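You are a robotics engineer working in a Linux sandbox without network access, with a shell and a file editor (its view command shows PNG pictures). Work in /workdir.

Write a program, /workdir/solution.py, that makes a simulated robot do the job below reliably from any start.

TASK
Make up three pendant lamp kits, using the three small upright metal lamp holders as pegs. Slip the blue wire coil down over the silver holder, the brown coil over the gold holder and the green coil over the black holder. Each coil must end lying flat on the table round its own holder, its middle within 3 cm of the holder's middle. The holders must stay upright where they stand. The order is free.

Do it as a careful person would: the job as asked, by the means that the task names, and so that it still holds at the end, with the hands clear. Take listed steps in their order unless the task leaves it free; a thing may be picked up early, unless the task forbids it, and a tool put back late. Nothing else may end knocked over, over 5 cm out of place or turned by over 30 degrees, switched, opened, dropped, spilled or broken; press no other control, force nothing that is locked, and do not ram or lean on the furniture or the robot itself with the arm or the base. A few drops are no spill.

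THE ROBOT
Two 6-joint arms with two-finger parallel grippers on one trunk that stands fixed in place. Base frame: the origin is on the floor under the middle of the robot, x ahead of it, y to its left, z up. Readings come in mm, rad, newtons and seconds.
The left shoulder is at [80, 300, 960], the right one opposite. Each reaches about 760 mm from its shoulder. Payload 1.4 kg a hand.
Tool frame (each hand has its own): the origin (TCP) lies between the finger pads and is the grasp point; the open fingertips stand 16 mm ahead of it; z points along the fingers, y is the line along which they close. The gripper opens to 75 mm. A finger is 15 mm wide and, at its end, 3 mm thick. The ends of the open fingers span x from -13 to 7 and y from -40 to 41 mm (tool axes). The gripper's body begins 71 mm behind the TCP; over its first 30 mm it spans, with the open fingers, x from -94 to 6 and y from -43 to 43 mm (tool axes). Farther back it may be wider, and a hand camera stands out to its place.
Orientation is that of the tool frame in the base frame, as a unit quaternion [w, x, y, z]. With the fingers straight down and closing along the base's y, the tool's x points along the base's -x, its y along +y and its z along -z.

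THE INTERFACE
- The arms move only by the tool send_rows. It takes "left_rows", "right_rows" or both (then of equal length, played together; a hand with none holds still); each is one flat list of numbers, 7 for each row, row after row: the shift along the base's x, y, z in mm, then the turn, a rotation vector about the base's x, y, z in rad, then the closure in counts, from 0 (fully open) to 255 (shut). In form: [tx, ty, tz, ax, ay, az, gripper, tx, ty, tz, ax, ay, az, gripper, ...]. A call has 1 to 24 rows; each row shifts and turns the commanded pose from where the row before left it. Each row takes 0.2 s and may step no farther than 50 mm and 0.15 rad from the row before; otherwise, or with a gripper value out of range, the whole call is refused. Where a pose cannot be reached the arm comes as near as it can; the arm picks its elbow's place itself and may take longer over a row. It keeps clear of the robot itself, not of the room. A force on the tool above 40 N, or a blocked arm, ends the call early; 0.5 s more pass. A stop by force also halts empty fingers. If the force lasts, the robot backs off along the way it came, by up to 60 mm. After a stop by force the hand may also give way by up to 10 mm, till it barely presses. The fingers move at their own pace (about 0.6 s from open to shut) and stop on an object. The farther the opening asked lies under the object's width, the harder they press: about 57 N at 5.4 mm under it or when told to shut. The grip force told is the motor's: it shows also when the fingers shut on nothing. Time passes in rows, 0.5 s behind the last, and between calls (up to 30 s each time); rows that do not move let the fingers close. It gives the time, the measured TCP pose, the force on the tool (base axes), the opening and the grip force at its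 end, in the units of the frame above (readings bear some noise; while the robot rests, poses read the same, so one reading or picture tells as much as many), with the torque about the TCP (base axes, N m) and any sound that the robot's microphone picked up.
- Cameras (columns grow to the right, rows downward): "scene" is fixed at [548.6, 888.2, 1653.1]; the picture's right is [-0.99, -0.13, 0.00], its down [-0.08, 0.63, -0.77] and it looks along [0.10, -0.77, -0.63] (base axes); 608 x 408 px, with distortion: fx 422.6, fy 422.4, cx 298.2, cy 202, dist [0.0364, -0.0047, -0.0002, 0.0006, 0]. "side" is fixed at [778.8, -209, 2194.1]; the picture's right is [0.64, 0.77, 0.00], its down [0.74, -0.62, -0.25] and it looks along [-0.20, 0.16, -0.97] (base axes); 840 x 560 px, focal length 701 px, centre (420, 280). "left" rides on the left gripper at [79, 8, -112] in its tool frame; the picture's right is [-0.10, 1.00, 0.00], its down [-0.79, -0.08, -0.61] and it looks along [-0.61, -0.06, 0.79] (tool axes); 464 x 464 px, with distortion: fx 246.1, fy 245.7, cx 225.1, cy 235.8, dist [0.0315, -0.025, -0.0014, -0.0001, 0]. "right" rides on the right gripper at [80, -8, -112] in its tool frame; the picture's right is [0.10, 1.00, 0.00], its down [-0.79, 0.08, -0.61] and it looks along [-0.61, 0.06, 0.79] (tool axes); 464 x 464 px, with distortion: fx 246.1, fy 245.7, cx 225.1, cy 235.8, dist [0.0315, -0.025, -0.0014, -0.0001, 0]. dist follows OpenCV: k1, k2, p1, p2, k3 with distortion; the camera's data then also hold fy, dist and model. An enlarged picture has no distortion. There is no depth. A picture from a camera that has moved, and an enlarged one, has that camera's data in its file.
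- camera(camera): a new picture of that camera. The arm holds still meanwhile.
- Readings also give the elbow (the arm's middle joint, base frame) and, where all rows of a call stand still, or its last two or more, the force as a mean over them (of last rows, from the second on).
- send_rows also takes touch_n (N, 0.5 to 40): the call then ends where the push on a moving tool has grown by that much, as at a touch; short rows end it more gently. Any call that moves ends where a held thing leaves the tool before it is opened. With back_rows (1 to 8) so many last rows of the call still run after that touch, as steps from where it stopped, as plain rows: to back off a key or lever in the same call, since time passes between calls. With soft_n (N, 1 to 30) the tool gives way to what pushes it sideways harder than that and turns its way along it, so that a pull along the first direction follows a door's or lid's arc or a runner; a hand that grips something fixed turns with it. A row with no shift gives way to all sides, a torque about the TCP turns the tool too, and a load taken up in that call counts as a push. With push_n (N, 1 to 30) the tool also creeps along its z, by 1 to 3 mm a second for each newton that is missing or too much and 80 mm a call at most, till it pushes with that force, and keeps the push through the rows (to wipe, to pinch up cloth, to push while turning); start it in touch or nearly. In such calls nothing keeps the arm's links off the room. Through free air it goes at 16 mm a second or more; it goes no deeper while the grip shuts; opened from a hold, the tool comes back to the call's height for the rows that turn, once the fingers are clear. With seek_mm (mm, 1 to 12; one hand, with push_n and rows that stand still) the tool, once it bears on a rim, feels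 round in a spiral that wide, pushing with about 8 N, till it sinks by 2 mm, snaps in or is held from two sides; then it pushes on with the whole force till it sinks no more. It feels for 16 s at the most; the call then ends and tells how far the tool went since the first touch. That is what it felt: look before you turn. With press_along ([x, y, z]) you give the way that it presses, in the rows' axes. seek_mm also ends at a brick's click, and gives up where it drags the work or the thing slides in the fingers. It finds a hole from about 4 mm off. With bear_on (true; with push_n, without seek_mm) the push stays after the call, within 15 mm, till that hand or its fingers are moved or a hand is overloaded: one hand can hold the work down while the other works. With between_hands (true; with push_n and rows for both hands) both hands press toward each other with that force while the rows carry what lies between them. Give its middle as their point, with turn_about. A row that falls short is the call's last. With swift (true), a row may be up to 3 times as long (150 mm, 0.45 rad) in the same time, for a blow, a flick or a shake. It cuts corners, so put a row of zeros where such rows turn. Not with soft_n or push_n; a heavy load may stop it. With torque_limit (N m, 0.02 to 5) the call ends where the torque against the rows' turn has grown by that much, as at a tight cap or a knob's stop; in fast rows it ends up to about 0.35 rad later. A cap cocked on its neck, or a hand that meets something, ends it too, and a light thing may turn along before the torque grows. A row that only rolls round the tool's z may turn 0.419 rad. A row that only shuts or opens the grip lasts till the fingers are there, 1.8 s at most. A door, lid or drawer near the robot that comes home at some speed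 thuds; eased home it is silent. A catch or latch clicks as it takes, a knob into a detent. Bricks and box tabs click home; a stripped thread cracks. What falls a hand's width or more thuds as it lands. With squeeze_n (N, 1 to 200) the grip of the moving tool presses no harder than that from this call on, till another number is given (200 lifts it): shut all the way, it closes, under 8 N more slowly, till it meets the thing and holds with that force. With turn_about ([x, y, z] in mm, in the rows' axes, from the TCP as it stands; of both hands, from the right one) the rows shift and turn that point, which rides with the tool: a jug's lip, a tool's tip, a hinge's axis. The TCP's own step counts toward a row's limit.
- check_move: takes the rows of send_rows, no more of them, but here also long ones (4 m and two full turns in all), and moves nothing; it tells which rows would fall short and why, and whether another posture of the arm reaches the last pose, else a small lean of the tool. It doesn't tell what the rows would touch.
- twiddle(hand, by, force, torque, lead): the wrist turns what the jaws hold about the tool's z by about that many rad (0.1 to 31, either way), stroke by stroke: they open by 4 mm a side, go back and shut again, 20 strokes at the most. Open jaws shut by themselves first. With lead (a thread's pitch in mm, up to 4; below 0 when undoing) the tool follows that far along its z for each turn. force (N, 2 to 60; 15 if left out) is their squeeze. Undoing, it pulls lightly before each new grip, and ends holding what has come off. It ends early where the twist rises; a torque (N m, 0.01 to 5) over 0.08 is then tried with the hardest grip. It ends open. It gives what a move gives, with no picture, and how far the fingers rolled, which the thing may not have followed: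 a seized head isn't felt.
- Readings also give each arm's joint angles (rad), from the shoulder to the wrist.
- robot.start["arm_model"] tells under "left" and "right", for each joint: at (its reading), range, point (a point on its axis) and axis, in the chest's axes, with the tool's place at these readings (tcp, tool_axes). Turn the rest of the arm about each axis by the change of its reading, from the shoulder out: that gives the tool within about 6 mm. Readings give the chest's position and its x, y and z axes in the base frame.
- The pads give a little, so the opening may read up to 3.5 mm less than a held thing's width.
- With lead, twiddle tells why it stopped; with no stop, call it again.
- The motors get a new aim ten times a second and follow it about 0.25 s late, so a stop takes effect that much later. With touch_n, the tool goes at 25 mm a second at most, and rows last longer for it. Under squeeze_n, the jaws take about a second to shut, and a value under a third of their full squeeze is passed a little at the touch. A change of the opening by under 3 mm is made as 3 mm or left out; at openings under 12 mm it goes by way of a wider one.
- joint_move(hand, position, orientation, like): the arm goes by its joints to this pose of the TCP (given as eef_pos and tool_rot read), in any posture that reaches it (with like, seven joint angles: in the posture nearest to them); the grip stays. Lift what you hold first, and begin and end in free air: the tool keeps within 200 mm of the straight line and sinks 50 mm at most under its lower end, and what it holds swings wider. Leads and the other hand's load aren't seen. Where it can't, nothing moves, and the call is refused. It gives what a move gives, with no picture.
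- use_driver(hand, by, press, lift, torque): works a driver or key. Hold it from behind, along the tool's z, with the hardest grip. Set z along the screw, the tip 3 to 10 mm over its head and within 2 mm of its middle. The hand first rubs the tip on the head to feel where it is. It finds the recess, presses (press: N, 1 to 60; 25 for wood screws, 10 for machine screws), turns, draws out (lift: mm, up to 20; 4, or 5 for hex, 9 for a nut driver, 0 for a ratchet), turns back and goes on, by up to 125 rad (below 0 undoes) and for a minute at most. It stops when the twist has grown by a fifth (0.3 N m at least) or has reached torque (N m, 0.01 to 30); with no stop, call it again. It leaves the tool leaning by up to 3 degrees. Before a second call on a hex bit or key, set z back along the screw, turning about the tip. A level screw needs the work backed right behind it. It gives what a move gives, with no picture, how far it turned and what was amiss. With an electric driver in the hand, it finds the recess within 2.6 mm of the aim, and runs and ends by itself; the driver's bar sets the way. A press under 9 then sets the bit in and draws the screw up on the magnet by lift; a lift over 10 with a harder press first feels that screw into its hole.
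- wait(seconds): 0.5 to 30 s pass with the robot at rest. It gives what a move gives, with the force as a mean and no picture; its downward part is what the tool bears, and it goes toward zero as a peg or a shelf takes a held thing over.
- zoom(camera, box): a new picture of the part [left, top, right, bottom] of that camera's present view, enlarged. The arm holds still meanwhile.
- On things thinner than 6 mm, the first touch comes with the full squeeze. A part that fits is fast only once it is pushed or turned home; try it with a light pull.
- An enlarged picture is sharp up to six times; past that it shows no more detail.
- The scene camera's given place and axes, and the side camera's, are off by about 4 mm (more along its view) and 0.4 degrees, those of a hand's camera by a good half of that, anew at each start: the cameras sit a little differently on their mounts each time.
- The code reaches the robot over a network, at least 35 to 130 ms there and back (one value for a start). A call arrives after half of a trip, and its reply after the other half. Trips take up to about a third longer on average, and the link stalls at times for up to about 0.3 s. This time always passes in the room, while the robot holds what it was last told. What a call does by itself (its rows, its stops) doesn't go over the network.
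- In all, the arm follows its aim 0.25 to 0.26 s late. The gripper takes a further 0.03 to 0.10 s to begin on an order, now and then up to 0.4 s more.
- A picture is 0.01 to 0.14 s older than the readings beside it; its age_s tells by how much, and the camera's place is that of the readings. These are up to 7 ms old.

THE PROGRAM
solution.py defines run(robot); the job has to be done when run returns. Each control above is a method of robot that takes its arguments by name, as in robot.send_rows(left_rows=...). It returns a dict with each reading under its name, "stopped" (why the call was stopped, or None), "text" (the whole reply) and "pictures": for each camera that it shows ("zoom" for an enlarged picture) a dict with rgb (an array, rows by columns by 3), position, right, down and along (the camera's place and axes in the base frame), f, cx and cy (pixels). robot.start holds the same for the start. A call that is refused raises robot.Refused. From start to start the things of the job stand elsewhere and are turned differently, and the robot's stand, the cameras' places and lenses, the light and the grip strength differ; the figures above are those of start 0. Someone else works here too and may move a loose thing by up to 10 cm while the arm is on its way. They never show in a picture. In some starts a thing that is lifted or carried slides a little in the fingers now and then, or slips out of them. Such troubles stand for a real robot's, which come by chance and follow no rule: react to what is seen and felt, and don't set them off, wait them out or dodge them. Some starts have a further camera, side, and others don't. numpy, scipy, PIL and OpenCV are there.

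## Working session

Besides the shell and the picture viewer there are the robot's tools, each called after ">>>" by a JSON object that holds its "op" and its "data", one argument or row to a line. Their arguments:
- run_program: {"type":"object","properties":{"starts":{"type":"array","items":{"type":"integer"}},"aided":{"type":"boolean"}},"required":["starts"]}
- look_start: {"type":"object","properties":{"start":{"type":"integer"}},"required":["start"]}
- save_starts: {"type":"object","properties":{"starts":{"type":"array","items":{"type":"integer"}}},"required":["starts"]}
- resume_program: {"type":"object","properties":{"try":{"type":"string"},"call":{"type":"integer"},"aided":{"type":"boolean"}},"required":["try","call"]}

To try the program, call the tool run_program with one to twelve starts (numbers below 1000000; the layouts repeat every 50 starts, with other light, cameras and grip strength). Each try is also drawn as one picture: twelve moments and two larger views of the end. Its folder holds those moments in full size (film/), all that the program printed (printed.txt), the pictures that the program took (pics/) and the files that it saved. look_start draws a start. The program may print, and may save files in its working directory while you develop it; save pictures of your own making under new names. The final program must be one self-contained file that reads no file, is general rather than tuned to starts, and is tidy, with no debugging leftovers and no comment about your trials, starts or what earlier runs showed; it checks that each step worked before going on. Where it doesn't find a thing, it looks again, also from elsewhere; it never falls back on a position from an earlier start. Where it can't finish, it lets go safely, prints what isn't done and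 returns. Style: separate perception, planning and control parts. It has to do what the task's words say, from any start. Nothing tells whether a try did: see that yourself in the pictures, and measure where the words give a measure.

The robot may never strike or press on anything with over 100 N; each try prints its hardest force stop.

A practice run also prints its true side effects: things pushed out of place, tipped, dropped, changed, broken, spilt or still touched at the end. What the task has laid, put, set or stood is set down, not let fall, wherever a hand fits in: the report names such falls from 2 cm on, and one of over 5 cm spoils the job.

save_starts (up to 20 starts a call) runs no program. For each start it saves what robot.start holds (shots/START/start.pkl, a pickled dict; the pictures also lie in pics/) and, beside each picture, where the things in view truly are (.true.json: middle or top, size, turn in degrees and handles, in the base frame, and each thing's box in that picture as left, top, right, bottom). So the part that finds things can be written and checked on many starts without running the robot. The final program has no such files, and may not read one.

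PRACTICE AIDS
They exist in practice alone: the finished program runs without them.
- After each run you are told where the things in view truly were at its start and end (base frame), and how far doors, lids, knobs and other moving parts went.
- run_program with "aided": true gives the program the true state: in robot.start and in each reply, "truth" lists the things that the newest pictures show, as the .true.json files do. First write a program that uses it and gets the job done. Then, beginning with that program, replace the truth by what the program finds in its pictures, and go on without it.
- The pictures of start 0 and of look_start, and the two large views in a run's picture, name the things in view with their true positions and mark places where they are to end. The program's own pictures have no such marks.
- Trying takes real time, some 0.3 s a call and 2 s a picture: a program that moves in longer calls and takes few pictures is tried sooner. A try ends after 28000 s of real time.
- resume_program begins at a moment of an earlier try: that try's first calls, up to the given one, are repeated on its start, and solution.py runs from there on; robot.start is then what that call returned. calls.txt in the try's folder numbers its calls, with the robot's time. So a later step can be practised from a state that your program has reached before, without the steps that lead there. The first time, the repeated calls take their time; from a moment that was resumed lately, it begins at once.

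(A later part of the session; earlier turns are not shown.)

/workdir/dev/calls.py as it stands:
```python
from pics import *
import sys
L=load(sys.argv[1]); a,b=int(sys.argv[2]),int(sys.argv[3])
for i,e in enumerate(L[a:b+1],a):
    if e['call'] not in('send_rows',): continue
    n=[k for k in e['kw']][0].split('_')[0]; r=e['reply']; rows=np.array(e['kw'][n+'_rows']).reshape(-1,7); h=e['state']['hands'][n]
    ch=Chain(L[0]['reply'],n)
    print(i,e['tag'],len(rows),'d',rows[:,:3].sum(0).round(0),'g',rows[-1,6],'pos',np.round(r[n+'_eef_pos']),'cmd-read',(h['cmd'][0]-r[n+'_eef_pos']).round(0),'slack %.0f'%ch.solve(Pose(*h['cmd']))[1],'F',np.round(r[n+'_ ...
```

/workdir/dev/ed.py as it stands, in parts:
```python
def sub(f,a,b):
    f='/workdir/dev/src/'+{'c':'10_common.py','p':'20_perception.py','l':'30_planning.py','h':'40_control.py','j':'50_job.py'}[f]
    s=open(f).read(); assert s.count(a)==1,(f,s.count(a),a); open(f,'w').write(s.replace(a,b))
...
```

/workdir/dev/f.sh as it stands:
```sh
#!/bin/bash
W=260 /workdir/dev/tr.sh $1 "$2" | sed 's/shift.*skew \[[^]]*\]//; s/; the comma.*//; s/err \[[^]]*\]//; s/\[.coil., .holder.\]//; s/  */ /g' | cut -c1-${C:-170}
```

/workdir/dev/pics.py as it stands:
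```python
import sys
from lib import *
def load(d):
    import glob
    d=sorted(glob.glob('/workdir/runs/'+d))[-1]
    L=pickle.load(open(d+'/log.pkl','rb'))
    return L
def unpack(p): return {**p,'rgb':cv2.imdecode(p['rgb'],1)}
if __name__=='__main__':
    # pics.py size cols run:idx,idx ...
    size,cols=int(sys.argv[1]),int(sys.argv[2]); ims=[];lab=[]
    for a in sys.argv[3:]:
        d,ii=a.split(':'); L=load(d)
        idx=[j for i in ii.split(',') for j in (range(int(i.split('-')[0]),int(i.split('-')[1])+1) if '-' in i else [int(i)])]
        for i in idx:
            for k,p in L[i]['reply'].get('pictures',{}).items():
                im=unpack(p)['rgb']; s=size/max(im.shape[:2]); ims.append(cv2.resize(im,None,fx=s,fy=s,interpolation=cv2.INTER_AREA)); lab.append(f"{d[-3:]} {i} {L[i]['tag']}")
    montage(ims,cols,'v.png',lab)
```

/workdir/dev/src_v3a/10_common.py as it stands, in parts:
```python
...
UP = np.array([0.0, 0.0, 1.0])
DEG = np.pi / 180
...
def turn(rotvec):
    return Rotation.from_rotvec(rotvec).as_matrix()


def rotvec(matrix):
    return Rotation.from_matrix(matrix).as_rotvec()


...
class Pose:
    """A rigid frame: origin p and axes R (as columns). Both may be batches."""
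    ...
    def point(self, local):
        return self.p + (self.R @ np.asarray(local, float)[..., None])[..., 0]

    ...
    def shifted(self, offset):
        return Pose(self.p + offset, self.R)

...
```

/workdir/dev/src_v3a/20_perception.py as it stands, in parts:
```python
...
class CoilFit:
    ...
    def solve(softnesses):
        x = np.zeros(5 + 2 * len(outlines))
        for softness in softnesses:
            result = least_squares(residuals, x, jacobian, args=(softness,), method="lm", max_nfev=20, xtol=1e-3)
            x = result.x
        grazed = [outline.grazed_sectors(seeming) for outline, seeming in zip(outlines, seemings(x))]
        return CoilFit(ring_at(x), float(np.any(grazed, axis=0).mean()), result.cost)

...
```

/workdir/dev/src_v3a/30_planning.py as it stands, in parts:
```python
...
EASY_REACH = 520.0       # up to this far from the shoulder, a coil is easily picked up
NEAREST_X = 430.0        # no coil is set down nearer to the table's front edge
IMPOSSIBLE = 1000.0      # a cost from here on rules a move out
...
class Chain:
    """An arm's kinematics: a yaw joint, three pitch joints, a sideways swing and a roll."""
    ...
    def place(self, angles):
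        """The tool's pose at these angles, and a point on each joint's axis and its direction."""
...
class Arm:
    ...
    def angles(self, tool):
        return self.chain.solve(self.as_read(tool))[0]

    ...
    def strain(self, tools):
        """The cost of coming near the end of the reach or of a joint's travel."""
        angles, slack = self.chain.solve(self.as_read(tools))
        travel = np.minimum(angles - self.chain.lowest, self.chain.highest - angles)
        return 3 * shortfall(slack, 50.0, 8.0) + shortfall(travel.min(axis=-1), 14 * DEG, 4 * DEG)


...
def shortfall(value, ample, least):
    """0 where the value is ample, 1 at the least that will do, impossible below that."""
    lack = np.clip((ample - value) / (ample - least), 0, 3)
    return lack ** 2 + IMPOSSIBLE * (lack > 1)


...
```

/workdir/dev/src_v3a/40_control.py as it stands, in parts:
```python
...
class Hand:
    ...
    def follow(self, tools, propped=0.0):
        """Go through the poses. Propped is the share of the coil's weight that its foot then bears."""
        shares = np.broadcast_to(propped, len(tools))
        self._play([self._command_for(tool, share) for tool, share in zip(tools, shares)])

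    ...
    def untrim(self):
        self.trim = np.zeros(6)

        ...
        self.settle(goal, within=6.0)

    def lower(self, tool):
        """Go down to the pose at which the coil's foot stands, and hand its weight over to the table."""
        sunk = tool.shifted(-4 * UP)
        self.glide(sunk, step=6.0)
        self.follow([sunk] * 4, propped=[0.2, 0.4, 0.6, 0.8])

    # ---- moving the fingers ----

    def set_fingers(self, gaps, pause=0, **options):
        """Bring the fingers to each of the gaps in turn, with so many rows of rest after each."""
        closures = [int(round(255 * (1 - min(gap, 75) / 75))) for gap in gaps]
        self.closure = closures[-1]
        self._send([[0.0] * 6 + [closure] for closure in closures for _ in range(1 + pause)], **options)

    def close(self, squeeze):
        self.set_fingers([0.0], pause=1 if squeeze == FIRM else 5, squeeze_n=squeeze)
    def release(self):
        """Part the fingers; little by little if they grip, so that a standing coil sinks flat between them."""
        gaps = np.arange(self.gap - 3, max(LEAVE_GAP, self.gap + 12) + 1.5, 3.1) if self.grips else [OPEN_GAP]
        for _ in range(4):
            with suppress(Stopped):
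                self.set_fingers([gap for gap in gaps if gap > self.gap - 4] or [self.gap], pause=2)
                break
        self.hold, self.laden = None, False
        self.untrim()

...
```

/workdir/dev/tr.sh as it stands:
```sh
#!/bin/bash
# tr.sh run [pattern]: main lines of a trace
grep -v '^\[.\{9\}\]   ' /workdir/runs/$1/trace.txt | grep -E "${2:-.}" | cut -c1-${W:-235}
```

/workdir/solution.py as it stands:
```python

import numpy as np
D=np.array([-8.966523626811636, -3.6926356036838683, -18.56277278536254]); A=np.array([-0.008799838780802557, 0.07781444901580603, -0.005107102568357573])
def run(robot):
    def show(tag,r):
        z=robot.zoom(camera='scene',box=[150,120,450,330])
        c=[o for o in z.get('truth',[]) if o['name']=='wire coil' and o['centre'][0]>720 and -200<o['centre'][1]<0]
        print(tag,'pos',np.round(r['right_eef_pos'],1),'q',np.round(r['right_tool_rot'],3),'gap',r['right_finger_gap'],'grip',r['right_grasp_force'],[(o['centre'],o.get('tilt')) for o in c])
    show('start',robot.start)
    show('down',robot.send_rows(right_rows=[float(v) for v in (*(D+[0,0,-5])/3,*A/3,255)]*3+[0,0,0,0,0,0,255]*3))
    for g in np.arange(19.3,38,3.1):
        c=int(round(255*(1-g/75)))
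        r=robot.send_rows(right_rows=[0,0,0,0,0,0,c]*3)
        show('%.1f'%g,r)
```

```bash
cd /workdir/dev; cat ed.py; C=200 ./f.sh 024_start558 'brown|STOP|SETBACK|track|hook' | grep -v measure | tail -22; grep -n "STOP" ../runs/024_start558/trace.txt ../runs/024_start208/trace.txt | cut -c1-120
```

```text
def sub(f,a,b):
    f='/workdir/dev/src/'+{'c':'10_common.py','p':'20_perception.py','l':'30_planning.py','h':'40_control.py','j':'50_job.py'}[f]
    s=open(f).read(); assert s.count(a)==1,(f,s.count(a),a); open(f,'w').write(s.replace(a,b))
def between(f,a,b,new):
    f='/workdir/dev/src/'+{'c':'10_common.py','p':'20_perception.py','l':'30_planning.py','h':'40_control.py','j':'50_job.py'}[f]
    s=open(f).read(); assert s.count(a)==1,(f,s.count(a),a); i=s.index(a); j=s.index(b,i+1) if b else len(s); open(f,'w').write(s[:i]+new+s[j:])
[ 47 84.2] track ring [ 698.1 -241.5 961. ] tilt 32 h 29 dt 0 holder [ 710. -243.5] RELERR [ 0.1 -1. ] grip [15.3 -4.2 19.4] -0.01 gap 22.1 sl 50
[ 52 91.2] track* ring [ 696.9 -243. 932.4] tilt 32 h 1 dt -0 holder [ 710.5 -244.5] RELERR [0.4 0.5] grip [15.1 -3.7 18.7] -0.0 gap 22.1 sl 65
[ 78 152.1] track ring [535.1 207.7 918. ] tilt 0 h 23 dt 0 holder [712.5 244.3] RELERR [0.6 0.4] grip [17.2 8.2 17.7] -0.01 gap 22.1 sl 63
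[ 83 160.0] track ring [651.5 238.5 964. ] tilt 31 h 33 dt 0 holder [713. 243.8] RELERR [-0.5 -0.3] grip [16.8 8.3 17.4] -0.01 gap 22.1 sl 78
[ 83 160.0] hook heading -5 tilt 32 depth 72 aside 0
[ 88 166.1] track ring [699.8 245.2 964.3] tilt 33 h 32 dt 1 holder [713. 243.8] RELERR [-0.2 0.4] grip [16.7 8. 16.9] -0.0 gap 22.1 sl 36
[ 93 173.2] track* ring [700.6 244.8 932.7] tilt 32 h 1 dt -0 holder [713.5 244. ] RELERR [-0.9 -0.2] grip [17.4 7.4 15.9] 0.0 gap 22.1 sl 50
[103 191.3] PICK brown right cost 4.4 heading -22 side -1 lean 32 cant 0 goal None
[118 234.1] TOOK brown right cost 4.4 heading -22 side -1 lean 32 cant 0 goal None gap 22.1
[122 236.7] track ring [541.2 -20.1 918.2] tilt 0 h 24 dt 0 holder [778.8 -35.6] RELERR [-0.6 1.5] grip [17.7 3.3 16.4] 0.02 gap 22.1 sl 54
[123 245.2] STOP/SOUND stopped in row 24 (right hand): the arm was blocked
[123 245.2] approach SETBACK stopped in row 24 (right hand): the arm was blocked
[123 245.2] deliver SETBACK stopped in row 24 (right hand): the arm was blocked
[130 254.8] track ring [490. -32.5 976.6] tilt 46 h 32 dt 0 holder [779.3 -35.8] RELERR [-0.4 0.4] grip [16.7 1.1 18.3] 0.02 gap 22.1 sl 228
[143 277.3] PICK brown right cost 4.3 heading 85 side 1 lean 32 cant 0 goal None
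[156 318.7] TOOK brown right cost 4.3 heading 85 side 1 lean 32 cant 0 goal None gap 22.1
[161 322.6] track ring [521.1 -43.6 916.1] tilt 0 h 21 dt -1 holder [779.1 -35.8] RELERR [-0. 1.2] grip [17.7 -1.7 14.6] 0.01 gap 22.1 sl 79
[166 332.5] track ring [707.7 -83.7 993.9] tilt 53 h 45 dt 0 holder [779.3 -35.3] RELERR [-0.7 -0.4] grip [17.2 -1.1 15.4] 0.0 gap 22.1 sl 73
[166 332.5] hook heading 36 tilt 52 depth 72 aside 0
[170 337.3] track ring [745.9 -64. 999. ] tilt 55 h 49 dt -0 holder [779.3 -35.1] RELERR [-0.5 -0.9] grip [17. -0.8 16. ] -0.0 gap 22.1 sl 35
[175 345.2] track* ring [740.8 -60.6 949.1] tilt 52 h 1 dt -0 holder [779.3 -34.6] RELERR [-1.6 -1. ] grip [17.9 -1.4 15.1] 0.0 gap 22.1 sl 44
[179 349.8] track* ring [749.6 -57. 948.8] tilt 52 h 0 dt -0 holder [778.8 -35.6] RELERR [-0.2 0.6] grip [17.9 -1.4 15.1] 0.0 gap 22.1 sl 34
../runs/024_start558/trace.txt:172:[123 245.2] STOP/SOUND stopped in row 24 (right hand): the arm was blocked; the comma
../runs/024_start208/trace.txt:102:[ 75 152.4] STOP/SOUND stopped in row 5 (left hand): the held thing left the tool; th
../runs/024_start208/trace.txt:208:[149 313.6] STOP/SOUND stopped in row 24 (right hand): the arm was blocked; the comma
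```

```bash
cd /workdir/dev; cat > t47.py <<'EOF'
from pics import *
import glob
np.set_printoptions(precision=1,suppress=True,linewidth=200)
# at the end of each laden call: command minus reading, by joint; and stop
rows_=[]
for d in sorted(glob.glob('../runs/024_*')):
    L=load(d.split('/')[-1])
    for i,e in enumerate(L):
        if e['call']!='send_rows': continue
        n=[k for k in e['kw']][0].split('_')[0]; r=e['reply']; h=e['state']['hands'][n]
        if h['hold'] is None or e['tag']=='release': continue
        rows=np.array(e['kw'][n+'_rows']).reshape(-1,7)
        nxt=L[i+1] if i+1<len(L) else None
        # command at the end of this call: state's command less the rows of later parts
        P=Pose(*h['cmd']); j=i+1; later=[]
        while j<len(L) and L[j]['call']=='send_rows' and np.allclose(L[j]['state']['hands'][n]['cmd'][0],h['cmd'][0]) and L[j]['tag']==e['tag']:
            later+=list(np.array(L[j]['kw'][n+'_rows']).reshape(-1,7)); j+=1
        for row in later[::-1]: P=Pose(P.p-row[:3],turn(-row[3:6])@P.R)
        w,x,y,z=r[n+'_tool_rot']; Q=Pose(np.array(r[n+'_eef_pos']),Rotation.from_quat([x,y,z,w]).as_matrix())
        ch=Chain(L[0]['reply'],n)
        rows_.append((np.linalg.norm(P.p-Q.p),np.linalg.norm(rotvec(P.R@Q.R.T))/DEG,d[-3:],i,e['tag'],len(rows),(ch.solve(Q)[0]-ch.solve(P)[0])/DEG,ch.solve(P)[0]/DEG,round(ch.solve(P)[1]),(r['stopped'] or '')[:45]))
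rows_.sort(key=lambda r:-r[0])
for r in rows_[:14]: print('%.0f %.1f'%r[:2],*r[2:])
print(Chain(L[0]['reply'],'right').lowest/DEG,Chain(L[0]['reply'],'right').highest/DEG)
L=load('024_start558'); print(L[123]['reply']['text'][:900]); print(np.array(L[123]['kw']['right_rows']).reshape(-1,7)[[0,1,5,10,15,19,20,21]].round(2))
EOF
python3 t47.py
```

```text
113 33.9 208 75 approach 19 [ -5.8   3.2 -12.9  35.8  -0.6 -20.1] [ -6.7 -61.4  70.4  35.2 -12.   82.3] 94 stopped in row 5 (left hand): the held thing 
96 17.5 208 149 approach 24 [ 0.4  2.8  1.3 12.8  1.1  3. ] [ 26.9 -48.9  60.8   5.5   5.5 -71.1] 71 stopped in row 24 (right hand): the arm was b
96 17.5 558 123 approach 24 [ 0.3  1.5  3.2 12.2  0.7  3.1] [ 26.9 -48.7  60.9   4.3   6.1 -72.5] 71 stopped in row 24 (right hand): the arm was b
68 10.3 558 171 lower 13 [-0.8 -0.5  6.6  3.6  2.8 -1.2] [ 19.8 -37.6  46.2  10.2 -18.2  82.1] 41 
66 10.5 558 163 approach 8 [-0.2 -0.   5.3  4.6  2.1 -1.4] [ 17.6 -50.2  61.5   7.9 -16.4  80.7] 73 
64 9.6 558 167 hook_on 8 [-0.8 -0.8  7.   2.7  2.8 -1.5] [ 19.4 -39.3  42.5  15.6 -18.   81.9] 35 
63 10.5 208 189 approach 10 [-0.   0.3  4.2  5.4  1.7 -1.3] [ 19.  -49.5  60.1  13.3 -16.4  88. ] 69 
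61 10.7 519 118 approach 9 [ 0.1  1.3  2.   6.9 -0.5  1.5] [ 12.7 -45.2  60.    5.1  17.7 -91.2] 69 
60 9.2 208 193 hook_on 8 [-0.3 -0.4  6.   3.   2.1 -1.3] [ 19.6 -38.7  41.7  19.9 -17.   88.4] 34 
60 9.8 519 122 hook_on 8 [ 0.1  1.8  1.4  6.1 -0.4  1.4] [ 12.8 -30.8  31.1  21.8  17.9 -91.3] 19 
60 10.2 558 162 approach 24 [-0.2  0.3  3.8  5.6  2.1 -1.3] [ 17.9 -53.7  63.3  13.9 -13.5  71.2] 77 
59 10.0 501 136 approach 4 [ 0.   2.9  1.5  4.8 -0.7  1.4] [ 14.4 -57.9  66.7  26.5  30.7 -76.4] 85 
59 9.5 208 197 lower 11 [-0.2 -0.   4.6  4.4  1.6 -1.4] [ 20.4 -37.4  45.5  14.8 -17.   88.9] 40 
58 9.7 513 105 approach 8 [0.1 1.6 2.  6.  0.1 0.7] [ 16.7 -54.5  65.   20.9   4.7 -94.1] 81 
[-148.  -178.     5.7  -74.2  -88.  -118. ] [173.   28.  161.2 101.8  88.  118. ]
time: 245.2
left_eef_pos: [241.7, 387.6, 1007.4]
left_tool_rot: [-0.008, -0.214, 0.977, -0.015]
left_wrist_force: [-0.1, -0.2, 0.2]
left_mean force: [1.29, 0.32, 0.46]
left_ft_torque: [0.03, -0.01, 0.02]
left_finger_gap: 47.4
left_grasp_force: 0.1
left_joint angles: [-0.463, -0.077, 0.0, 1.794, 1.447, 1.546, -0.031]
left_elbow: [59.9, 299.9, 1223.0]
right_eef_pos: [635.5, -28.5, 933.9]
right_tool_rot: [-0.461, 0.675, -0.564, 0.122]
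right_wrist_force: [0.3, 0.7, -1.2]
right_mean force: [0.1, 0.91, -1.41]
right_ft_torque: [0.02, 0.13, 0.0]
right_finger_gap: 22.1
right_grasp_force: 56.1
right_joint angles: [0.475, 0.745, 0.0, 1.358, 0.049, 1.45, -1.211]
right_elbow: [237.2, -209.0, 1154.2]
right joints allow a turn about the tool's z of: [3.316, -0.698]
chest position: [0.2, 0.0, 960.0]
chest axes: [[1.0, 0.0, -0.0001], [0.0, 1.0, 0.0], [0.0001, 0.0, 1.0]]
stops so far: 1
stopped in row 24 
[[  1.2   1.3   5.7   0.   -0.    0.  255. ]
 [ 10.   -1.6   2.8  -0.   -0.1   0.  255. ]
 [  9.5  -1.7   2.9  -0.   -0.1   0.  255. ]
 [  8.8  -2.    2.7  -0.   -0.1   0.  255. ]
 [  8.2  -2.3   2.3  -0.   -0.1   0.  255. ]
 [  7.8  -2.5   1.7  -0.   -0.1   0.  255. ]
 [ -0.    0.   -0.    0.    0.    0.  255. ]
 [  0.    0.    0.    0.    0.    0.  255. ]]
```

```bash
cd /workdir; for r in 021 022 023; do echo $r; cut -c1-170 runs/${r}_start208/printed.txt; tail -8 runs/${r}_start208/solution.py | cut -c1-150| head -4; done; cd dev; python3 calls.py 024_start558 119 126 | cut -c1-200; python3 calls.py 024_start208 145 152 | cut -c1-200
```

```text
021
[549.6   2.  957.1] 39 7.4 [0.2 1.1 1.3 4.4 1.1 1.8] [-8.4, -4.7, -6.0] None
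[586.2  -5.6 963.3] 42 7.9 [0.3 1.1 1.2 5.1 1.3 1.7] [-3.5, -1.6, -3.5] None
[603.6 -10.7 966.8] 44 8.4 [0.2 0.9 1.1 5.9 1.2 1.7] [0.5, 1.0, -2.5] None
[621.2 -15.9 966.3] 48 9.0 [0.3 1.  1.1 6.3 0.8 1.9] [-7.6, -4.3, -3.3] None
[629.9 -18.3 968.3] 48 8.8 [0.4 0.8 1.6 6.  0.6 1.9] [2.0, 1.6, -1.4] None
[638.9 -21.5 965.8] 52 9.4 [0.3 1.1 1.3 6.6 0.5 1.8] [-0.4, -0.2, -2.2] None
[648.5 -24.  968.9] 50 9.3 [0.2 1.  1.2 6.7 0.5 2.1] [-4.9, -3.1, -2.7] None
[656.8 -25.9 966.9] 54 9.7 [0.3 1.2 1.3 6.8 0.3 1.9] [3.5, 3.0, -1.7] None
    np.set_printoptions(precision=1,suppress=True)
    ch=Chain(START,'right'); P=CMD
    for part in (ROWS[:8],ROWS[8:12],ROWS[12:14],ROWS[14:16],ROWS[16:17],ROWS[17:18],ROWS[18:19],ROWS[19:20]):
        for row in part: P=Pose(P.p+row[:3],turn(row[3:6])@P.R)
022
[639.4 -31.9 926. ] 98 17.8 [ 0.4  2.2  2.4 12.4  0.7  3.5] [-0.6, 0.0, -1.5] stopped in row 20 (right hand): the arm was blocked; the commanded pose is now the measured 
    np.set_printoptions(precision=1,suppress=True)
    ch=Chain(START,'right'); P=CMD
    for part in (ROWS[:20],):
        for row in part: P=Pose(P.p+row[:3],turn(row[3:6])@P.R)
023
[655.9 -27.3 965.4] 55 10.0 [0.3 1.  1.6 6.8 0.2 2.3] [-4.7, -1.8, -3.0] None
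    np.set_printoptions(precision=1,suppress=True)
    ch=Chain(START,'right'); P=CMD
    for part in (np.vstack([ROWS[:20]]+[[[0,0,0,0,0,0,255]]]*4),):
        for row in part: P=Pose(P.p+row[:3],turn(row[3:6])@P.R)
119 lift 10 d [18. 10. 67.] g 255.0 pos [484.  11. 935.] cmd-read [16.  7. 34.] slack 54 F [-1. -2. -6.] gap 22.1 
123 approach 24 d [169. -37.  54.] g 255.0 pos [636. -28. 934.] cmd-read [34. 10. 89.] slack 71 F [ 0.  1. -1.] gap 22.1 stopped in row 24 (right hand): the arm was blocked; the commanded pose is now 
124 put_down 23 d [-178.   17.   65.] g 255.0 pos [464. -12. 988.] cmd-read [-6. -0. 11.] slack 219 F [ 4.  3. -5.] gap 22.1 
125 put_down 6 d [-18.  -8. -31.] g 255.0 pos [445. -21. 964.] cmd-read [-5.  1.  4.] slack 229 F [ 4.  3. -4.] gap 22.1 
126 put_down 4 d [ -4.  -1. -11.] g 255.0 pos [441. -23. 957.] cmd-read [-5.  2. -0.] slack 229 F [ 3.  2. -4.] gap 22.1 
145 lift 4 d [-4. -2. -3.] g 255.0 pos [486.  12. 940.] cmd-read [10.  5. 28.] slack 55 F [ 4.  2. -4.] gap 22.1 
149 approach 24 d [172. -37.  52.] g 255.0 pos [636. -26. 930.] cmd-read [31.  6. 91.] slack 71 F [ 0. -0. -2.] gap 22.1 stopped in row 24 (right hand): the arm was blocked; the commanded pose is now 
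150 put_down 24 d [-193.   20.   70.] g 255.0 pos [450.  -6. 988.] cmd-read [-7. -0. 11.] slack 220 F [ 4.  4. -5.] gap 22.1 
151 put_down 6 d [-18.  -8. -30.] g 255.0 pos [431. -16. 966.] cmd-read [-7.  2.  3.] slack 230 F [ 4.  2. -6.] gap 22.1 
152 put_down 4 d [ -4.  -0. -11.] g 255.0 pos [426. -18. 958.] cmd-read [-5.  4. -0.] slack 230 F [ 3.  1. -5.] gap 22.1 
```

```bash
cd /workdir/dev; cat > t48.py <<'EOF'
from pics import *
L=load('024_start558'); e=L[123]; rows=np.array(e['kw']['right_rows']).reshape(-1,7)[:21]; h=e['state']['hands']['right']
S={k:L[0]['reply'][k] for k in('arm_model','chest position')}
src=open('src/10_common.py').read()+open('src/30_planning.py').read().split('class Arm:')[0]
open('../solution.py','w').write(src+f'''
ROWS=np.array({rows.tolist()}); CMD=Pose(np.array({h['cmd'][0].tolist()}),np.array({h['cmd'][1].tolist()})); START={S!r}
REST=np.array([[0,0,0,0,0,0,255.]])
def run(robot):
    np.set_printoptions(precision=1,suppress=True)
    ch=Chain(START,'right'); P=CMD
    def go(part):
        nonlocal P
        for row in part: P=Pose(P.p+row[:3],turn(row[3:6])@P.R)
        r=robot.send_rows(right_rows=np.array(part).ravel().tolist())
        w,x,y,z=r['right_tool_rot']; Q=Pose(np.array(r['right_eef_pos']),Rotation.from_quat([x,y,z,w]).as_matrix())
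        print(len(part),Q.p,round(np.linalg.norm(P.p-Q.p)),round(np.linalg.norm(rotvec(P.R@Q.R.T))/DEG,1),(ch.solve(Q)[0]-ch.solve(P)[0])/DEG,(r['stopped'] or '')[:60])
        return r['stopped']
'''+sys.argv[1])
EOF
python3 t48.py "
    for part in (ROWS[:10],ROWS[10:21]):
        if go(np.vstack([part]+[REST]*3)): return
    for k in range(7):
        if go(np.vstack([ROWS[20]*[0.3,0.3,1,1,1,1,1]]*1+[REST]*3)): return
"
```

```text
(no output)
```

>>> {"op": "resume_program", "data": {
  "try": "024_start558",
  "call": 122,
  "aided": true
}}

```text
start 558: the program ran to its end; ended at 245 s after 2 calls; force stops 0; side effects: wire coil is still touched; picture: runs/033_start558/film.png
truly, at the start (base frame, mm): wire coil middle [540.0, 209.0, 895.0], turned 177.0 degrees; store table top [680.0, -50.0, 880.0], turned -90.0 degrees; wire coil middle [543.0, -26.0, 895.0], turned 0.0 degrees; wire coil middle [474.0, -243.0, 895.0], turned 53.0 degrees; lamp holder middle [710.0, -246.0, 911.0], turned -180.0 degrees; lamp holder middle [713.0, 242.0, 911.0], turned -180.0 degrees
truly, at the end (base frame, mm): wire coil middle [727.0, 239.0, 895.0], turned 150.0 degrees; store table top [680.0, -50.0, 880.0], turned -90.0 degrees; wire coil middle [685.0, -35.0, 954.0], turned 27.0 degrees; wire coil middle [721.0, -242.0, 895.0], turned 71.0 degrees; lamp holder middle [779.0, -38.0, 911.0], turned -180.0 degrees; lamp holder middle [710.0, -246.0, 911.0], turned -180.0 degrees; lamp holder middle [713.0, 242.0, 911.0], turned -180.0 degrees
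13 [566.1  -1.9 957.7] 215 66.5 [ 10.  -23.6  17.9  52.9  -5.3  42.4] 
14 [635.9 -27.5 931.8] 251 74.8 [ 12.8 -45.9  63.7  39.5 -22.   35.2] stopped in row 14 (right hand): the arm was blocked; the com
```

```bash
cd /workdir/dev; sed -i "s/h=e\['state'\]\['hands'\]\['right'\]/h=L[122]['state']['hands']['right']/" t48.py; python3 t48.py "
    for part in (ROWS[:10],ROWS[10:17],ROWS[17:18],ROWS[18:19],ROWS[19:20],ROWS[20:21]):
        if go(np.vstack([part]+[REST]*3)): return
    for k in range(7):
        if go(np.vstack([ROWS[20]*[0.3,0.3,1,1,1,1,1]]*1+[REST]*3)): return
"
```

```text
(no output)
```

>>> {"op": "resume_program", "data": {
  "try": "024_start558",
  "call": 122,
  "aided": true
}}

```text
start 558: the program ran to its end; ended at 259 s after 13 calls; force stops 0; side effects: wire coil is still touched; picture: runs/034_start558/film.png
truly, at the start (base frame, mm): wire coil middle [540.0, 209.0, 895.0], turned 177.0 degrees; store table top [680.0, -50.0, 880.0], turned -90.0 degrees; wire coil middle [543.0, -26.0, 895.0], turned 0.0 degrees; wire coil middle [474.0, -243.0, 895.0], turned 53.0 degrees; lamp holder middle [710.0, -246.0, 911.0], turned -180.0 degrees; lamp holder middle [713.0, 242.0, 911.0], turned -180.0 degrees
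truly, at the end (base frame, mm): wire coil middle [727.0, 239.0, 895.0], turned 150.0 degrees; store table top [680.0, -50.0, 880.0], turned -90.0 degrees; wire coil middle [697.0, -31.0, 997.0], turned 28.0 degrees; wire coil middle [721.0, -242.0, 895.0], turned 71.0 degrees; lamp holder middle [779.0, -38.0, 911.0], turned -180.0 degrees; lamp holder middle [710.0, -246.0, 911.0], turned -180.0 degrees; lamp holder middle [713.0, 242.0, 911.0], turned -180.0 degrees
13 [566.1  -1.9 957.7] 48 8.4 [0.  1.5 1.8 4.6 1.5 1.6] 
10 [626.3 -14.5 973.6] 48 8.7 [0.3 0.5 2.  5.8 0.6 1.8] 
4 [635.  -16.9 974.5] 49 8.8 [0.3 0.5 2.1 5.8 0.6 1.8] 
4 [643.4 -21.  971.1] 54 9.5 [0.1 0.6 2.3 6.2 0.6 1.9] 
4 [651.9 -23.3 972. ] 54 9.7 [0.1 0.6 2.3 6.3 0.5 2.2] 
4 [652.  -23.3 971.9] 54 9.7 [0.1 0.6 2.3 6.3 0.5 2.2] 
4 [652.  -23.4 971.8] 55 9.7 [0.1 0.6 2.3 6.3 0.5 2.2] 
4 [652.  -23.5 971.7] 55 9.7 [0.1 0.6 2.3 6.4 0.5 2.1] 
4 [652.1 -23.5 971.5] 55 9.7 [0.1 0.6 2.3 6.3 0.5 2.1] 
4 [652.  -23.4 971.2] 55 9.7 [0.1 0.6 2.3 6.3 0.5 2.1] 
4 [652.  -23.4 971.1] 55 9.7 [0.1 0.6 2.4 6.3 0.5 2.1] 
4 [652.1 -23.5 971. ] 55 9.7 [0.1 0.7 2.4 6.3 0.5 2.1] 
4 [652.1 -23.5 970.9] 55 9.7 [0.1 0.7 2.4 6.2 0.5 2.1]
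```

```bash
cd /workdir/dev; python3 t48.py "
    for part in (ROWS[:10],ROWS[10:17],ROWS[17:20]):
        if go(np.vstack([part]+[REST]*3)): return
    for k in range(6):
        if go(np.vstack([ROWS[19]*[0.7,0.7,1,0.5,0.5,0.5,1]]*1+[REST]*3)): return
    if go(np.vstack([[0,0,5,0,0,0,255]]*4+[REST]*3)): return
    if go(np.vstack([[0,0,5,0,0,0,255]]*8+[REST]*3)): return
    if go(np.vstack([[0,0,-5,0,0,0,255]]*8+[REST]*3)): return
"
```

```text
(no output)
```

>>> {"op": "resume_program", "data": {
  "try": "024_start558",
  "call": 122,
  "aided": true
}}

```text
start 558: the program ran to its end; ended at 246 s after 3 calls; force stops 0; side effects: wire coil is still touched; picture: runs/035_start558/film.png
truly, at the start (base frame, mm): wire coil middle [540.0, 209.0, 895.0], turned 177.0 degrees; store table top [680.0, -50.0, 880.0], turned -90.0 degrees; wire coil middle [543.0, -26.0, 895.0], turned 0.0 degrees; wire coil middle [474.0, -243.0, 895.0], turned 53.0 degrees; lamp holder middle [710.0, -246.0, 911.0], turned -180.0 degrees; lamp holder middle [713.0, 242.0, 911.0], turned -180.0 degrees
truly, at the end (base frame, mm): wire coil middle [727.0, 239.0, 895.0], turned 150.0 degrees; store table top [680.0, -50.0, 880.0], turned -90.0 degrees; wire coil middle [686.0, -35.0, 954.0], turned 27.0 degrees; wire coil middle [721.0, -242.0, 895.0], turned 71.0 degrees; lamp holder middle [779.0, -38.0, 911.0], turned -180.0 degrees; lamp holder middle [710.0, -246.0, 911.0], turned -180.0 degrees; lamp holder middle [713.0, 242.0, 911.0], turned -180.0 degrees
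13 [566.1  -1.9 957.7] 48 8.4 [0.  1.5 1.8 4.6 1.5 1.6] 
10 [626.3 -14.5 973.6] 48 8.7 [0.3 0.5 2.  5.8 0.6 1.8] 
6 [636.8 -26.6 931.5] 98 17.4 [ 0.5  2.1  2.7 12.   0.5  3.2] stopped in row 6 (right hand): the arm was blocked; the comm
```

```bash
cd /workdir/runs; grep -H "STOP/SOUND.*blocked" */trace.txt | cut -c1-100 | tail -30
```

```text
007_start8/trace.txt:[117 146.7] STOP/SOUND stopped in row 1 (right hand): the arm was blocked; the 
010_start57/trace.txt:[ 98 129.9] STOP/SOUND stopped in row 1 (left hand): the arm was blocked; the 
010_start57/trace.txt:[105 137.9] STOP/SOUND stopped in row 1 (left hand): the arm was blocked; the 
010_start57/trace.txt:[132 163.6] STOP/SOUND stopped in row 1 (left hand): the arm was blocked; the 
011_start58/trace.txt:[204 265.6] STOP/SOUND stopped in row 10 (right hand): the arm was blocked; th
011_start58/trace.txt:[206 269.4] STOP/SOUND stopped in row 1 (right hand): the arm was blocked; the
011_start58/trace.txt:[255 348.8] STOP/SOUND stopped in row 9 (right hand): the arm was blocked; the
011_start58/trace.txt:[276 376.4] STOP/SOUND stopped in row 3 (right hand): the arm was blocked; the
011_start58/trace.txt:[291 395.7] STOP/SOUND stopped in row 5 (right hand): the arm was blocked; the
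011_start58/trace.txt:[292 398.6] STOP/SOUND stopped in row 9 (right hand): the arm was blocked; the
011_start58/trace.txt:[293 402.6] STOP/SOUND stopped in row 15 (right hand): the arm was blocked; th
019_start208/trace.txt:[173 333.3] STOP/SOUND stopped in row 21 (right hand): the arm was blocked; t
020_start258/trace.txt:[181 333.4] STOP/SOUND stopped in row 22 (right hand): the arm was blocked; t
024_start208/trace.txt:[149 313.6] STOP/SOUND stopped in row 24 (right hand): the arm was blocked; t
024_start558/trace.txt:[123 245.2] STOP/SOUND stopped in row 24 (right hand): the arm was blocked; t
```

```bash
cd /workdir/dev; cat > t49.py <<'EOF'
from pics import *
import glob
np.set_printoptions(precision=1,suppress=True,linewidth=200)
def pose(r,n):
    w,x,y,z=r[n+'_tool_rot']; return Pose(np.array(r[n+'_eef_pos'],float),Rotation.from_quat([x,y,z,w]).as_matrix())
for run in ['007_start8','010_start57','011_start58']:
    try: L=load(run)
    except Exception as e: print(run,e); continue
    r0=L[0]['reply']; C={n:pose(r0,n) for n in('left','right')}; prev={n:C[n] for n in C}; fresh={n:True for n in C}
    for i,e in enumerate(L):
        if e['call']!='send_rows': continue
        n=[k for k in e['kw']][0].split('_')[0]; r=e['reply']; rows=np.array(e['kw'][n+'_rows']).reshape(-1,7); ch=Chain(r0,n)
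        P0=C[n]; P=P0
        for row in rows: P=Pose(P.p+row[:3],turn(row[3:6])@P.R)
        Q=pose(r,n); lag=lambda P,Q:'%.0f %.1f %s'%(np.linalg.norm(P.p-Q.p),np.linalg.norm(rotvec(P.R@Q.R.T))/DEG,(ch.solve(Q)[0]-ch.solve(P)[0])/DEG)
        if r['stopped']:
            if fresh[n]: print(run,i,len(rows),'STOP',r['stopped'][-60:-40],'before',lag(P0,prev[n]),'d',rows[:,:3].sum(0),'after',lag(P,Q))
            P=Q; fresh[n]=False
        elif fresh[n] and np.linalg.norm(P.p-Q.p)>58: print(run,i,len(rows),'ok',lag(P,Q))
        C[n]=P; prev[n]=Q
EOF
python3 t49.py | cut -c1-220 | head -30
```

```text
007_start8 109 1 ok 58 10.1 [-0.   1.5  2.   6.1 -0.1  1.4]
007_start8 116 1 ok 67 10.1 [-0.2  2.9  1.2  5.8  1.5  1. ]
007_start8 117 1 STOP  arm was blocked; th before 67 10.1 [-0.2  2.9  1.2  5.8  1.5  1. ] d [-0.8 -0.5 10.7] after 95 14.7 [-0.1  4.   1.7  8.7  1.8  1.6]
010_start57 37 10 ok 62 9.7 [-0.   3.1  1.   5.5 -0.2 -0.7]
010_start57 38 2 ok 65 9.8 [-0.2  3.8  0.7  5.3 -0.5 -0.7]
010_start57 39 1 ok 59 9.3 [-0.2  3.2  0.7  5.3 -0.6 -0.7]
010_start57 93 10 ok 70 10.3 [ 0.   3.   1.9  5.4 -0.1 -0.8]
010_start57 94 3 ok 62 9.3 [-0.3  3.5  0.4  5.3  0.3 -1.2]
010_start57 95 1 ok 65 10.0 [-0.4  3.5  0.8  5.4  0.7 -1.3]
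010_start57 96 1 ok 68 10.3 [-0.4  3.6  1.   5.5  0.5 -0.9]
010_start57 97 1 ok 71 10.6 [-0.4  3.7  1.2  5.6  0.2 -0.9]
010_start57 98 1 STOP  arm was blocked; th before 71 10.6 [-0.4  3.7  1.2  5.6  0.2 -0.9] d [ 0.5 -0.2  2.8] after 100 16.1 [-0.4  4.4  2.1  9.4  0.  -1.3]
010_start57 185 9 ok 73 10.4 [-0.1  3.4  2.   4.8 -0.6 -1.2]
010_start57 186 1 ok 73 10.6 [-0.2  3.8  1.4  5.2 -0.5 -1.3]
011_start58 42 9 ok 58 9.2 [ 0.1  2.7  1.9  4.5 -0.3 -0.7]
011_start58 43 2 ok 61 9.5 [-0.2  3.4  1.5  4.6 -0.2 -0.8]
011_start58 58 1 ok 59 9.1 [ 0.1  3.2  1.7  4.1 -0.4 -0.9]
011_start58 59 1 ok 60 9.3 [-0.   3.4  1.5  4.2 -0.3 -1. ]
011_start58 70 8 ok 59 9.1 [-0.   2.8  2.   4.2 -0.2 -0.7]
011_start58 98 8 ok 61 9.4 [ 0.2  2.9  2.   4.4 -0.3 -0.6]
011_start58 143 9 ok 63 9.5 [-0.   3.   2.5  3.7 -0.4 -1.2]
011_start58 144 1 ok 67 10.0 [-0.   3.2  2.7  3.8 -0.4 -1.3]
011_start58 171 7 STOP ng left the tool; th before 6 1.2 [-0.1 -0.7  0.4 -0.9  0.2  0.1] d [19.9 10.  64.4] after 15 2.3 [-0.   0.5  1.6 -0.2  0.7  0.7]
```

```bash
cd /workdir/dev; cat > t50.py <<'EOF'
from pics import *
import glob
np.set_printoptions(precision=1,suppress=True,linewidth=200)
out=[]
for d in sorted(glob.glob('../runs/0[12][0-9]_*')):
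    if d.split('/')[-1][:3] not in('017','018','019','020','024'): continue
    L=load(d.split('/')[-1]); best={}
    for i,e in enumerate(L):
        if e['call']!='send_rows' or e['tag'] not in('approach','hook_on'): continue
        n=[k for k in e['kw']][0].split('_')[0]; r=e['reply']; h=e['state']['hands'][n]
        if h['hold'] is None or (r['stopped'] and 'blocked' not in r['stopped']): continue
        w,x,y,z=r[n+'_tool_rot']; Q=Pose(np.array(r[n+'_eef_pos']),Rotation.from_quat([x,y,z,w]).as_matrix())
        ch=Chain(L[0]['reply'],n); a=ch.solve(Q)[0]
        if r['stopped']: a=a-np.array([0.3,1.3,0.5,5.8,0,1.2])*DEG
        P,piv,ax=ch.place(a)
        lv=lambda p:dot(ax,np.cross(p-piv,-UP))
        c=lv(P.point(h['hold'][0])); hd=lv(P.point([-44,0,-110.]))
        o=(c[3],d[-12:],i,'coil',c[1:],'hand',hd[3].round(),'pitch',round(a[1:4].sum()/DEG),bool(r['stopped']))
        if r['stopped'] or o[0]>best.get(n,(0,))[0]: best[(n,i) if r['stopped'] else n]=o
    out+=best.values()
out.sort(key=lambda o:-o[0])
for o in out[:22]: print(*o[1:])
EOF
python3 t50.py
```

```text
020_start258 181 coil [675.9 497.7 253.2   7.9  60.1] hand 115.0 pitch 27 True
020_start210 50 coil [457.8 471.  253.2 -38.7 -31.6] hand 104.0 pitch 37 False
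020_start319 99 coil [722.7 498.3 249.5  -3.4  45.8] hand 113.0 pitch 28 False
020_start258 238 coil [721.5 499.2 248.4   3.9 -62.7] hand 111.0 pitch 29 False
024_start558 167 coil [695.4 493.7 244.9  -4.4 -55.1] hand 114.0 pitch 28 False
020_start218 112 coil [718.4 495.4 244.8  -0.2  47.6] hand 112.0 pitch 30 False
024_start519 122 coil [726.8 495.9 244.1  -3.1  49.6] hand 109.0 pitch 31 False
019_start208 216 coil [702.9 493.9 244.1   0.5 -48.8] hand 108.0 pitch 33 False
024_start208 193 coil [696.  491.2 241.8  -1.2 -47.8] hand 110.0 pitch 32 False
024_start558 123 coil [659.5 484.8 241.2  19.8  61.4] hand 117.0 pitch 26 True
024_start208 149 coil [663.2 484.3 239.8  20.7  61. ] hand 116.0 pitch 27 True
019_start208 173 coil [661.5 482.  238.4  18.7  60.6] hand 117.0 pitch 26 True
019_start252 187 coil [645.  480.4 235.   -5.5 -55.7] hand 106.0 pitch 34 False
019_start363 97 coil [684.3 484.1 234.2   8.   25.9] hand 101.0 pitch 39 False
024_start513 106 coil [638.3 477.3 233.1  12.1  28.7] hand 99.0 pitch 40 False
020_start356 77 coil [673.2 483.6 232.3 -28.7 -36.2] hand 93.0 pitch 44 False
019_start402 124 coil [689.  480.9 230.    0.1 -55.5] hand 99.0 pitch 39 False
020_start202 116 coil [646.6 475.1 228.9  -5.4 -57.4] hand 101.0 pitch 37 False
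024_start510 123 coil [668.2 479.4 228.5   5.8  54.3] hand 97.0 pitch 41 False
020_start311 118 coil [671.3 477.2 225.9   4.2  52.9] hand 97.0 pitch 41 False
020_start313 74 coil [685.2 476.1 224.6   5.2  23.2] hand 95.0 pitch 43 False
020_start210 132 coil [620.8 471.4 222.8   2.5  47.3] hand 95.0 pitch 42 False
```

```bash
cd /workdir/dev; sed -n 1,30p t45.py | cut -c1-200; python3 - <<'EOF'
from ed import *
sub('l','''        """The cost of coming near the end of the reach or of a joint's travel."""
''','''        """The cost of coming near the end of the reach, of a joint's travel or of the wrist's strength."""
''')
sub('l','''        return 3 * shortfall(slack, 50.0, 8.0) + shortfall(travel.min(axis=-1), 14 * DEG, 4 * DEG)
''','''        too_level = np.maximum(EASY_PITCH - angles[..., 1:4].sum(axis=-1), 0)
        return (3 * shortfall(slack, 50.0, 8.0) + shortfall(travel.min(axis=-1), 14 * DEG, 4 * DEG)
                + (too_level / (4 * DEG)) ** 2)
''')
sub('l','''NEAREST_X = 430.0 ''','''EASY_PITCH = 31 * DEG    # the wrist bears a coil easily if the hand points down by at least this
NEAREST_X = 430.0 ''')
sub('h','''        """Part the fingers; little by little if they grip, so that a standing coil sinks flat between them."""
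        gaps = ''','''        """Part the fingers; little by little if they grip, so that a standing coil sinks flat between them."""
        if self.laden and self.grips:
            self.relax()
        gaps = ''')
sub('h','''    # ---- moving the fingers ----
''','''    def relax(self):
        """Leave the whole weight to the table, so that the arm doesn't spring up when the coil is let go."""
        self.laden = False
        self.untrim()
        with suppress(Stopped):
            self.follow([self.pose.shifted(-5 * UP)])

    # ---- moving the fingers ----
''')
EOF
cat pics.py | head -20
```

```text
from t7 import *
from multiprocessing import Pool
def one(a):
    s,seed,kind=a; rng=np.random.default_rng(seed); w=world(s,rng)
    for _ in range(200):
        c=rng.choice(list(KITS)); d=rng.uniform(60,100)*level(rng.uniform(0,2*np.pi))
        if kind=='coil':
            p=w.coils[c].centre+d
            if lying_room(p,w,c)>0 and w.clutter.distance(p)>COIL_REACH and p[0]>380: w.coils[c]=Ring.lying(p); break
        else:
            p=w.holders[c]+d
            if min(ground_distance(p,r.centre) for r in w.coils.values())>110 and w.clutter.distance(p)>25 and p[0]<900 and min(ground_distance(p,h) for k,h in w.holders.items() if k!=c)>50: w.holders
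    out=[]
    while len(out)<8:
        p=cheapest(plan_move(arms,w,k) for k in KITS if not w.is_seated(k))
        if p is None: break
        out.append(desc(p)+(' SLIDE' if p.goal is not None else ''))
        if p.goal is not None: w.coils[p.colour]=Ring.lying(w.holders[p.colour]+p.goal); continue
        cc=plan_carry(p.arm,lifted(frame_on(w.coils[p.colour],level(p.heading))),p.grip,w,p.colour)
        w.coils[p.colour]=Ring.lying(laid_flat(cc.hook.down(w.holders[p.colour])))
    ok=all(w.is_seated(k) for k in KITS)
    return s,seed,c,d[:2].round(),ok,out,{k:(w.coils[k].centre[:2].round(),w.holders[k][:2].round(),round(float(w.clutter.distance(w.holders[k])))) for k in KITS if not w.is_seated(k)}
if __name__=='__main__':
    kind=sys.argv[1]
    with Pool(2) as P: R=P.map(one,[(s,1000*s+k,kind) for s in lay for k in range(int(sys.argv[2]))])
    print(sum(r[4] for r in R),len(R))
    for r in R:
        if not r[4] or len(r[5])>3: print(*r)
import sys
from lib import *
def load(d):
    import glob
    d=sorted(glob.glob('/workdir/runs/'+d))[-1]
    L=pickle.load(open(d+'/log.pkl','rb'))
    return L
def unpack(p): return {**p,'rgb':cv2.imdecode(p['rgb'],1)}
if __name__=='__main__':
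    # pics.py size cols run:idx,idx ...
    size,cols=int(sys.argv[1]),int(sys.argv[2]); ims=[];lab=[]
    for a in sys.argv[3:]:
        d,ii=a.split(':'); L=load(d)
        idx=[j for i in ii.split(',') for j in (range(int(i.split('-')[0]),int(i.split('-')[1])+1) if '-' in i else [int(i)])]
        for i in idx:
            for k,p in L[i]['reply'].get('pictures',{}).items():
                im=unpack(p)['rgb']; s=size/max(im.shape[:2]); ims.append(cv2.resize(im,None,fx=s,fy=s,interpolation=cv2.INTER_AREA)); lab.append(f"{d[-3:]} {i} {L[i]['tag']}")
    montage(ims,cols,'v.png',lab)
```

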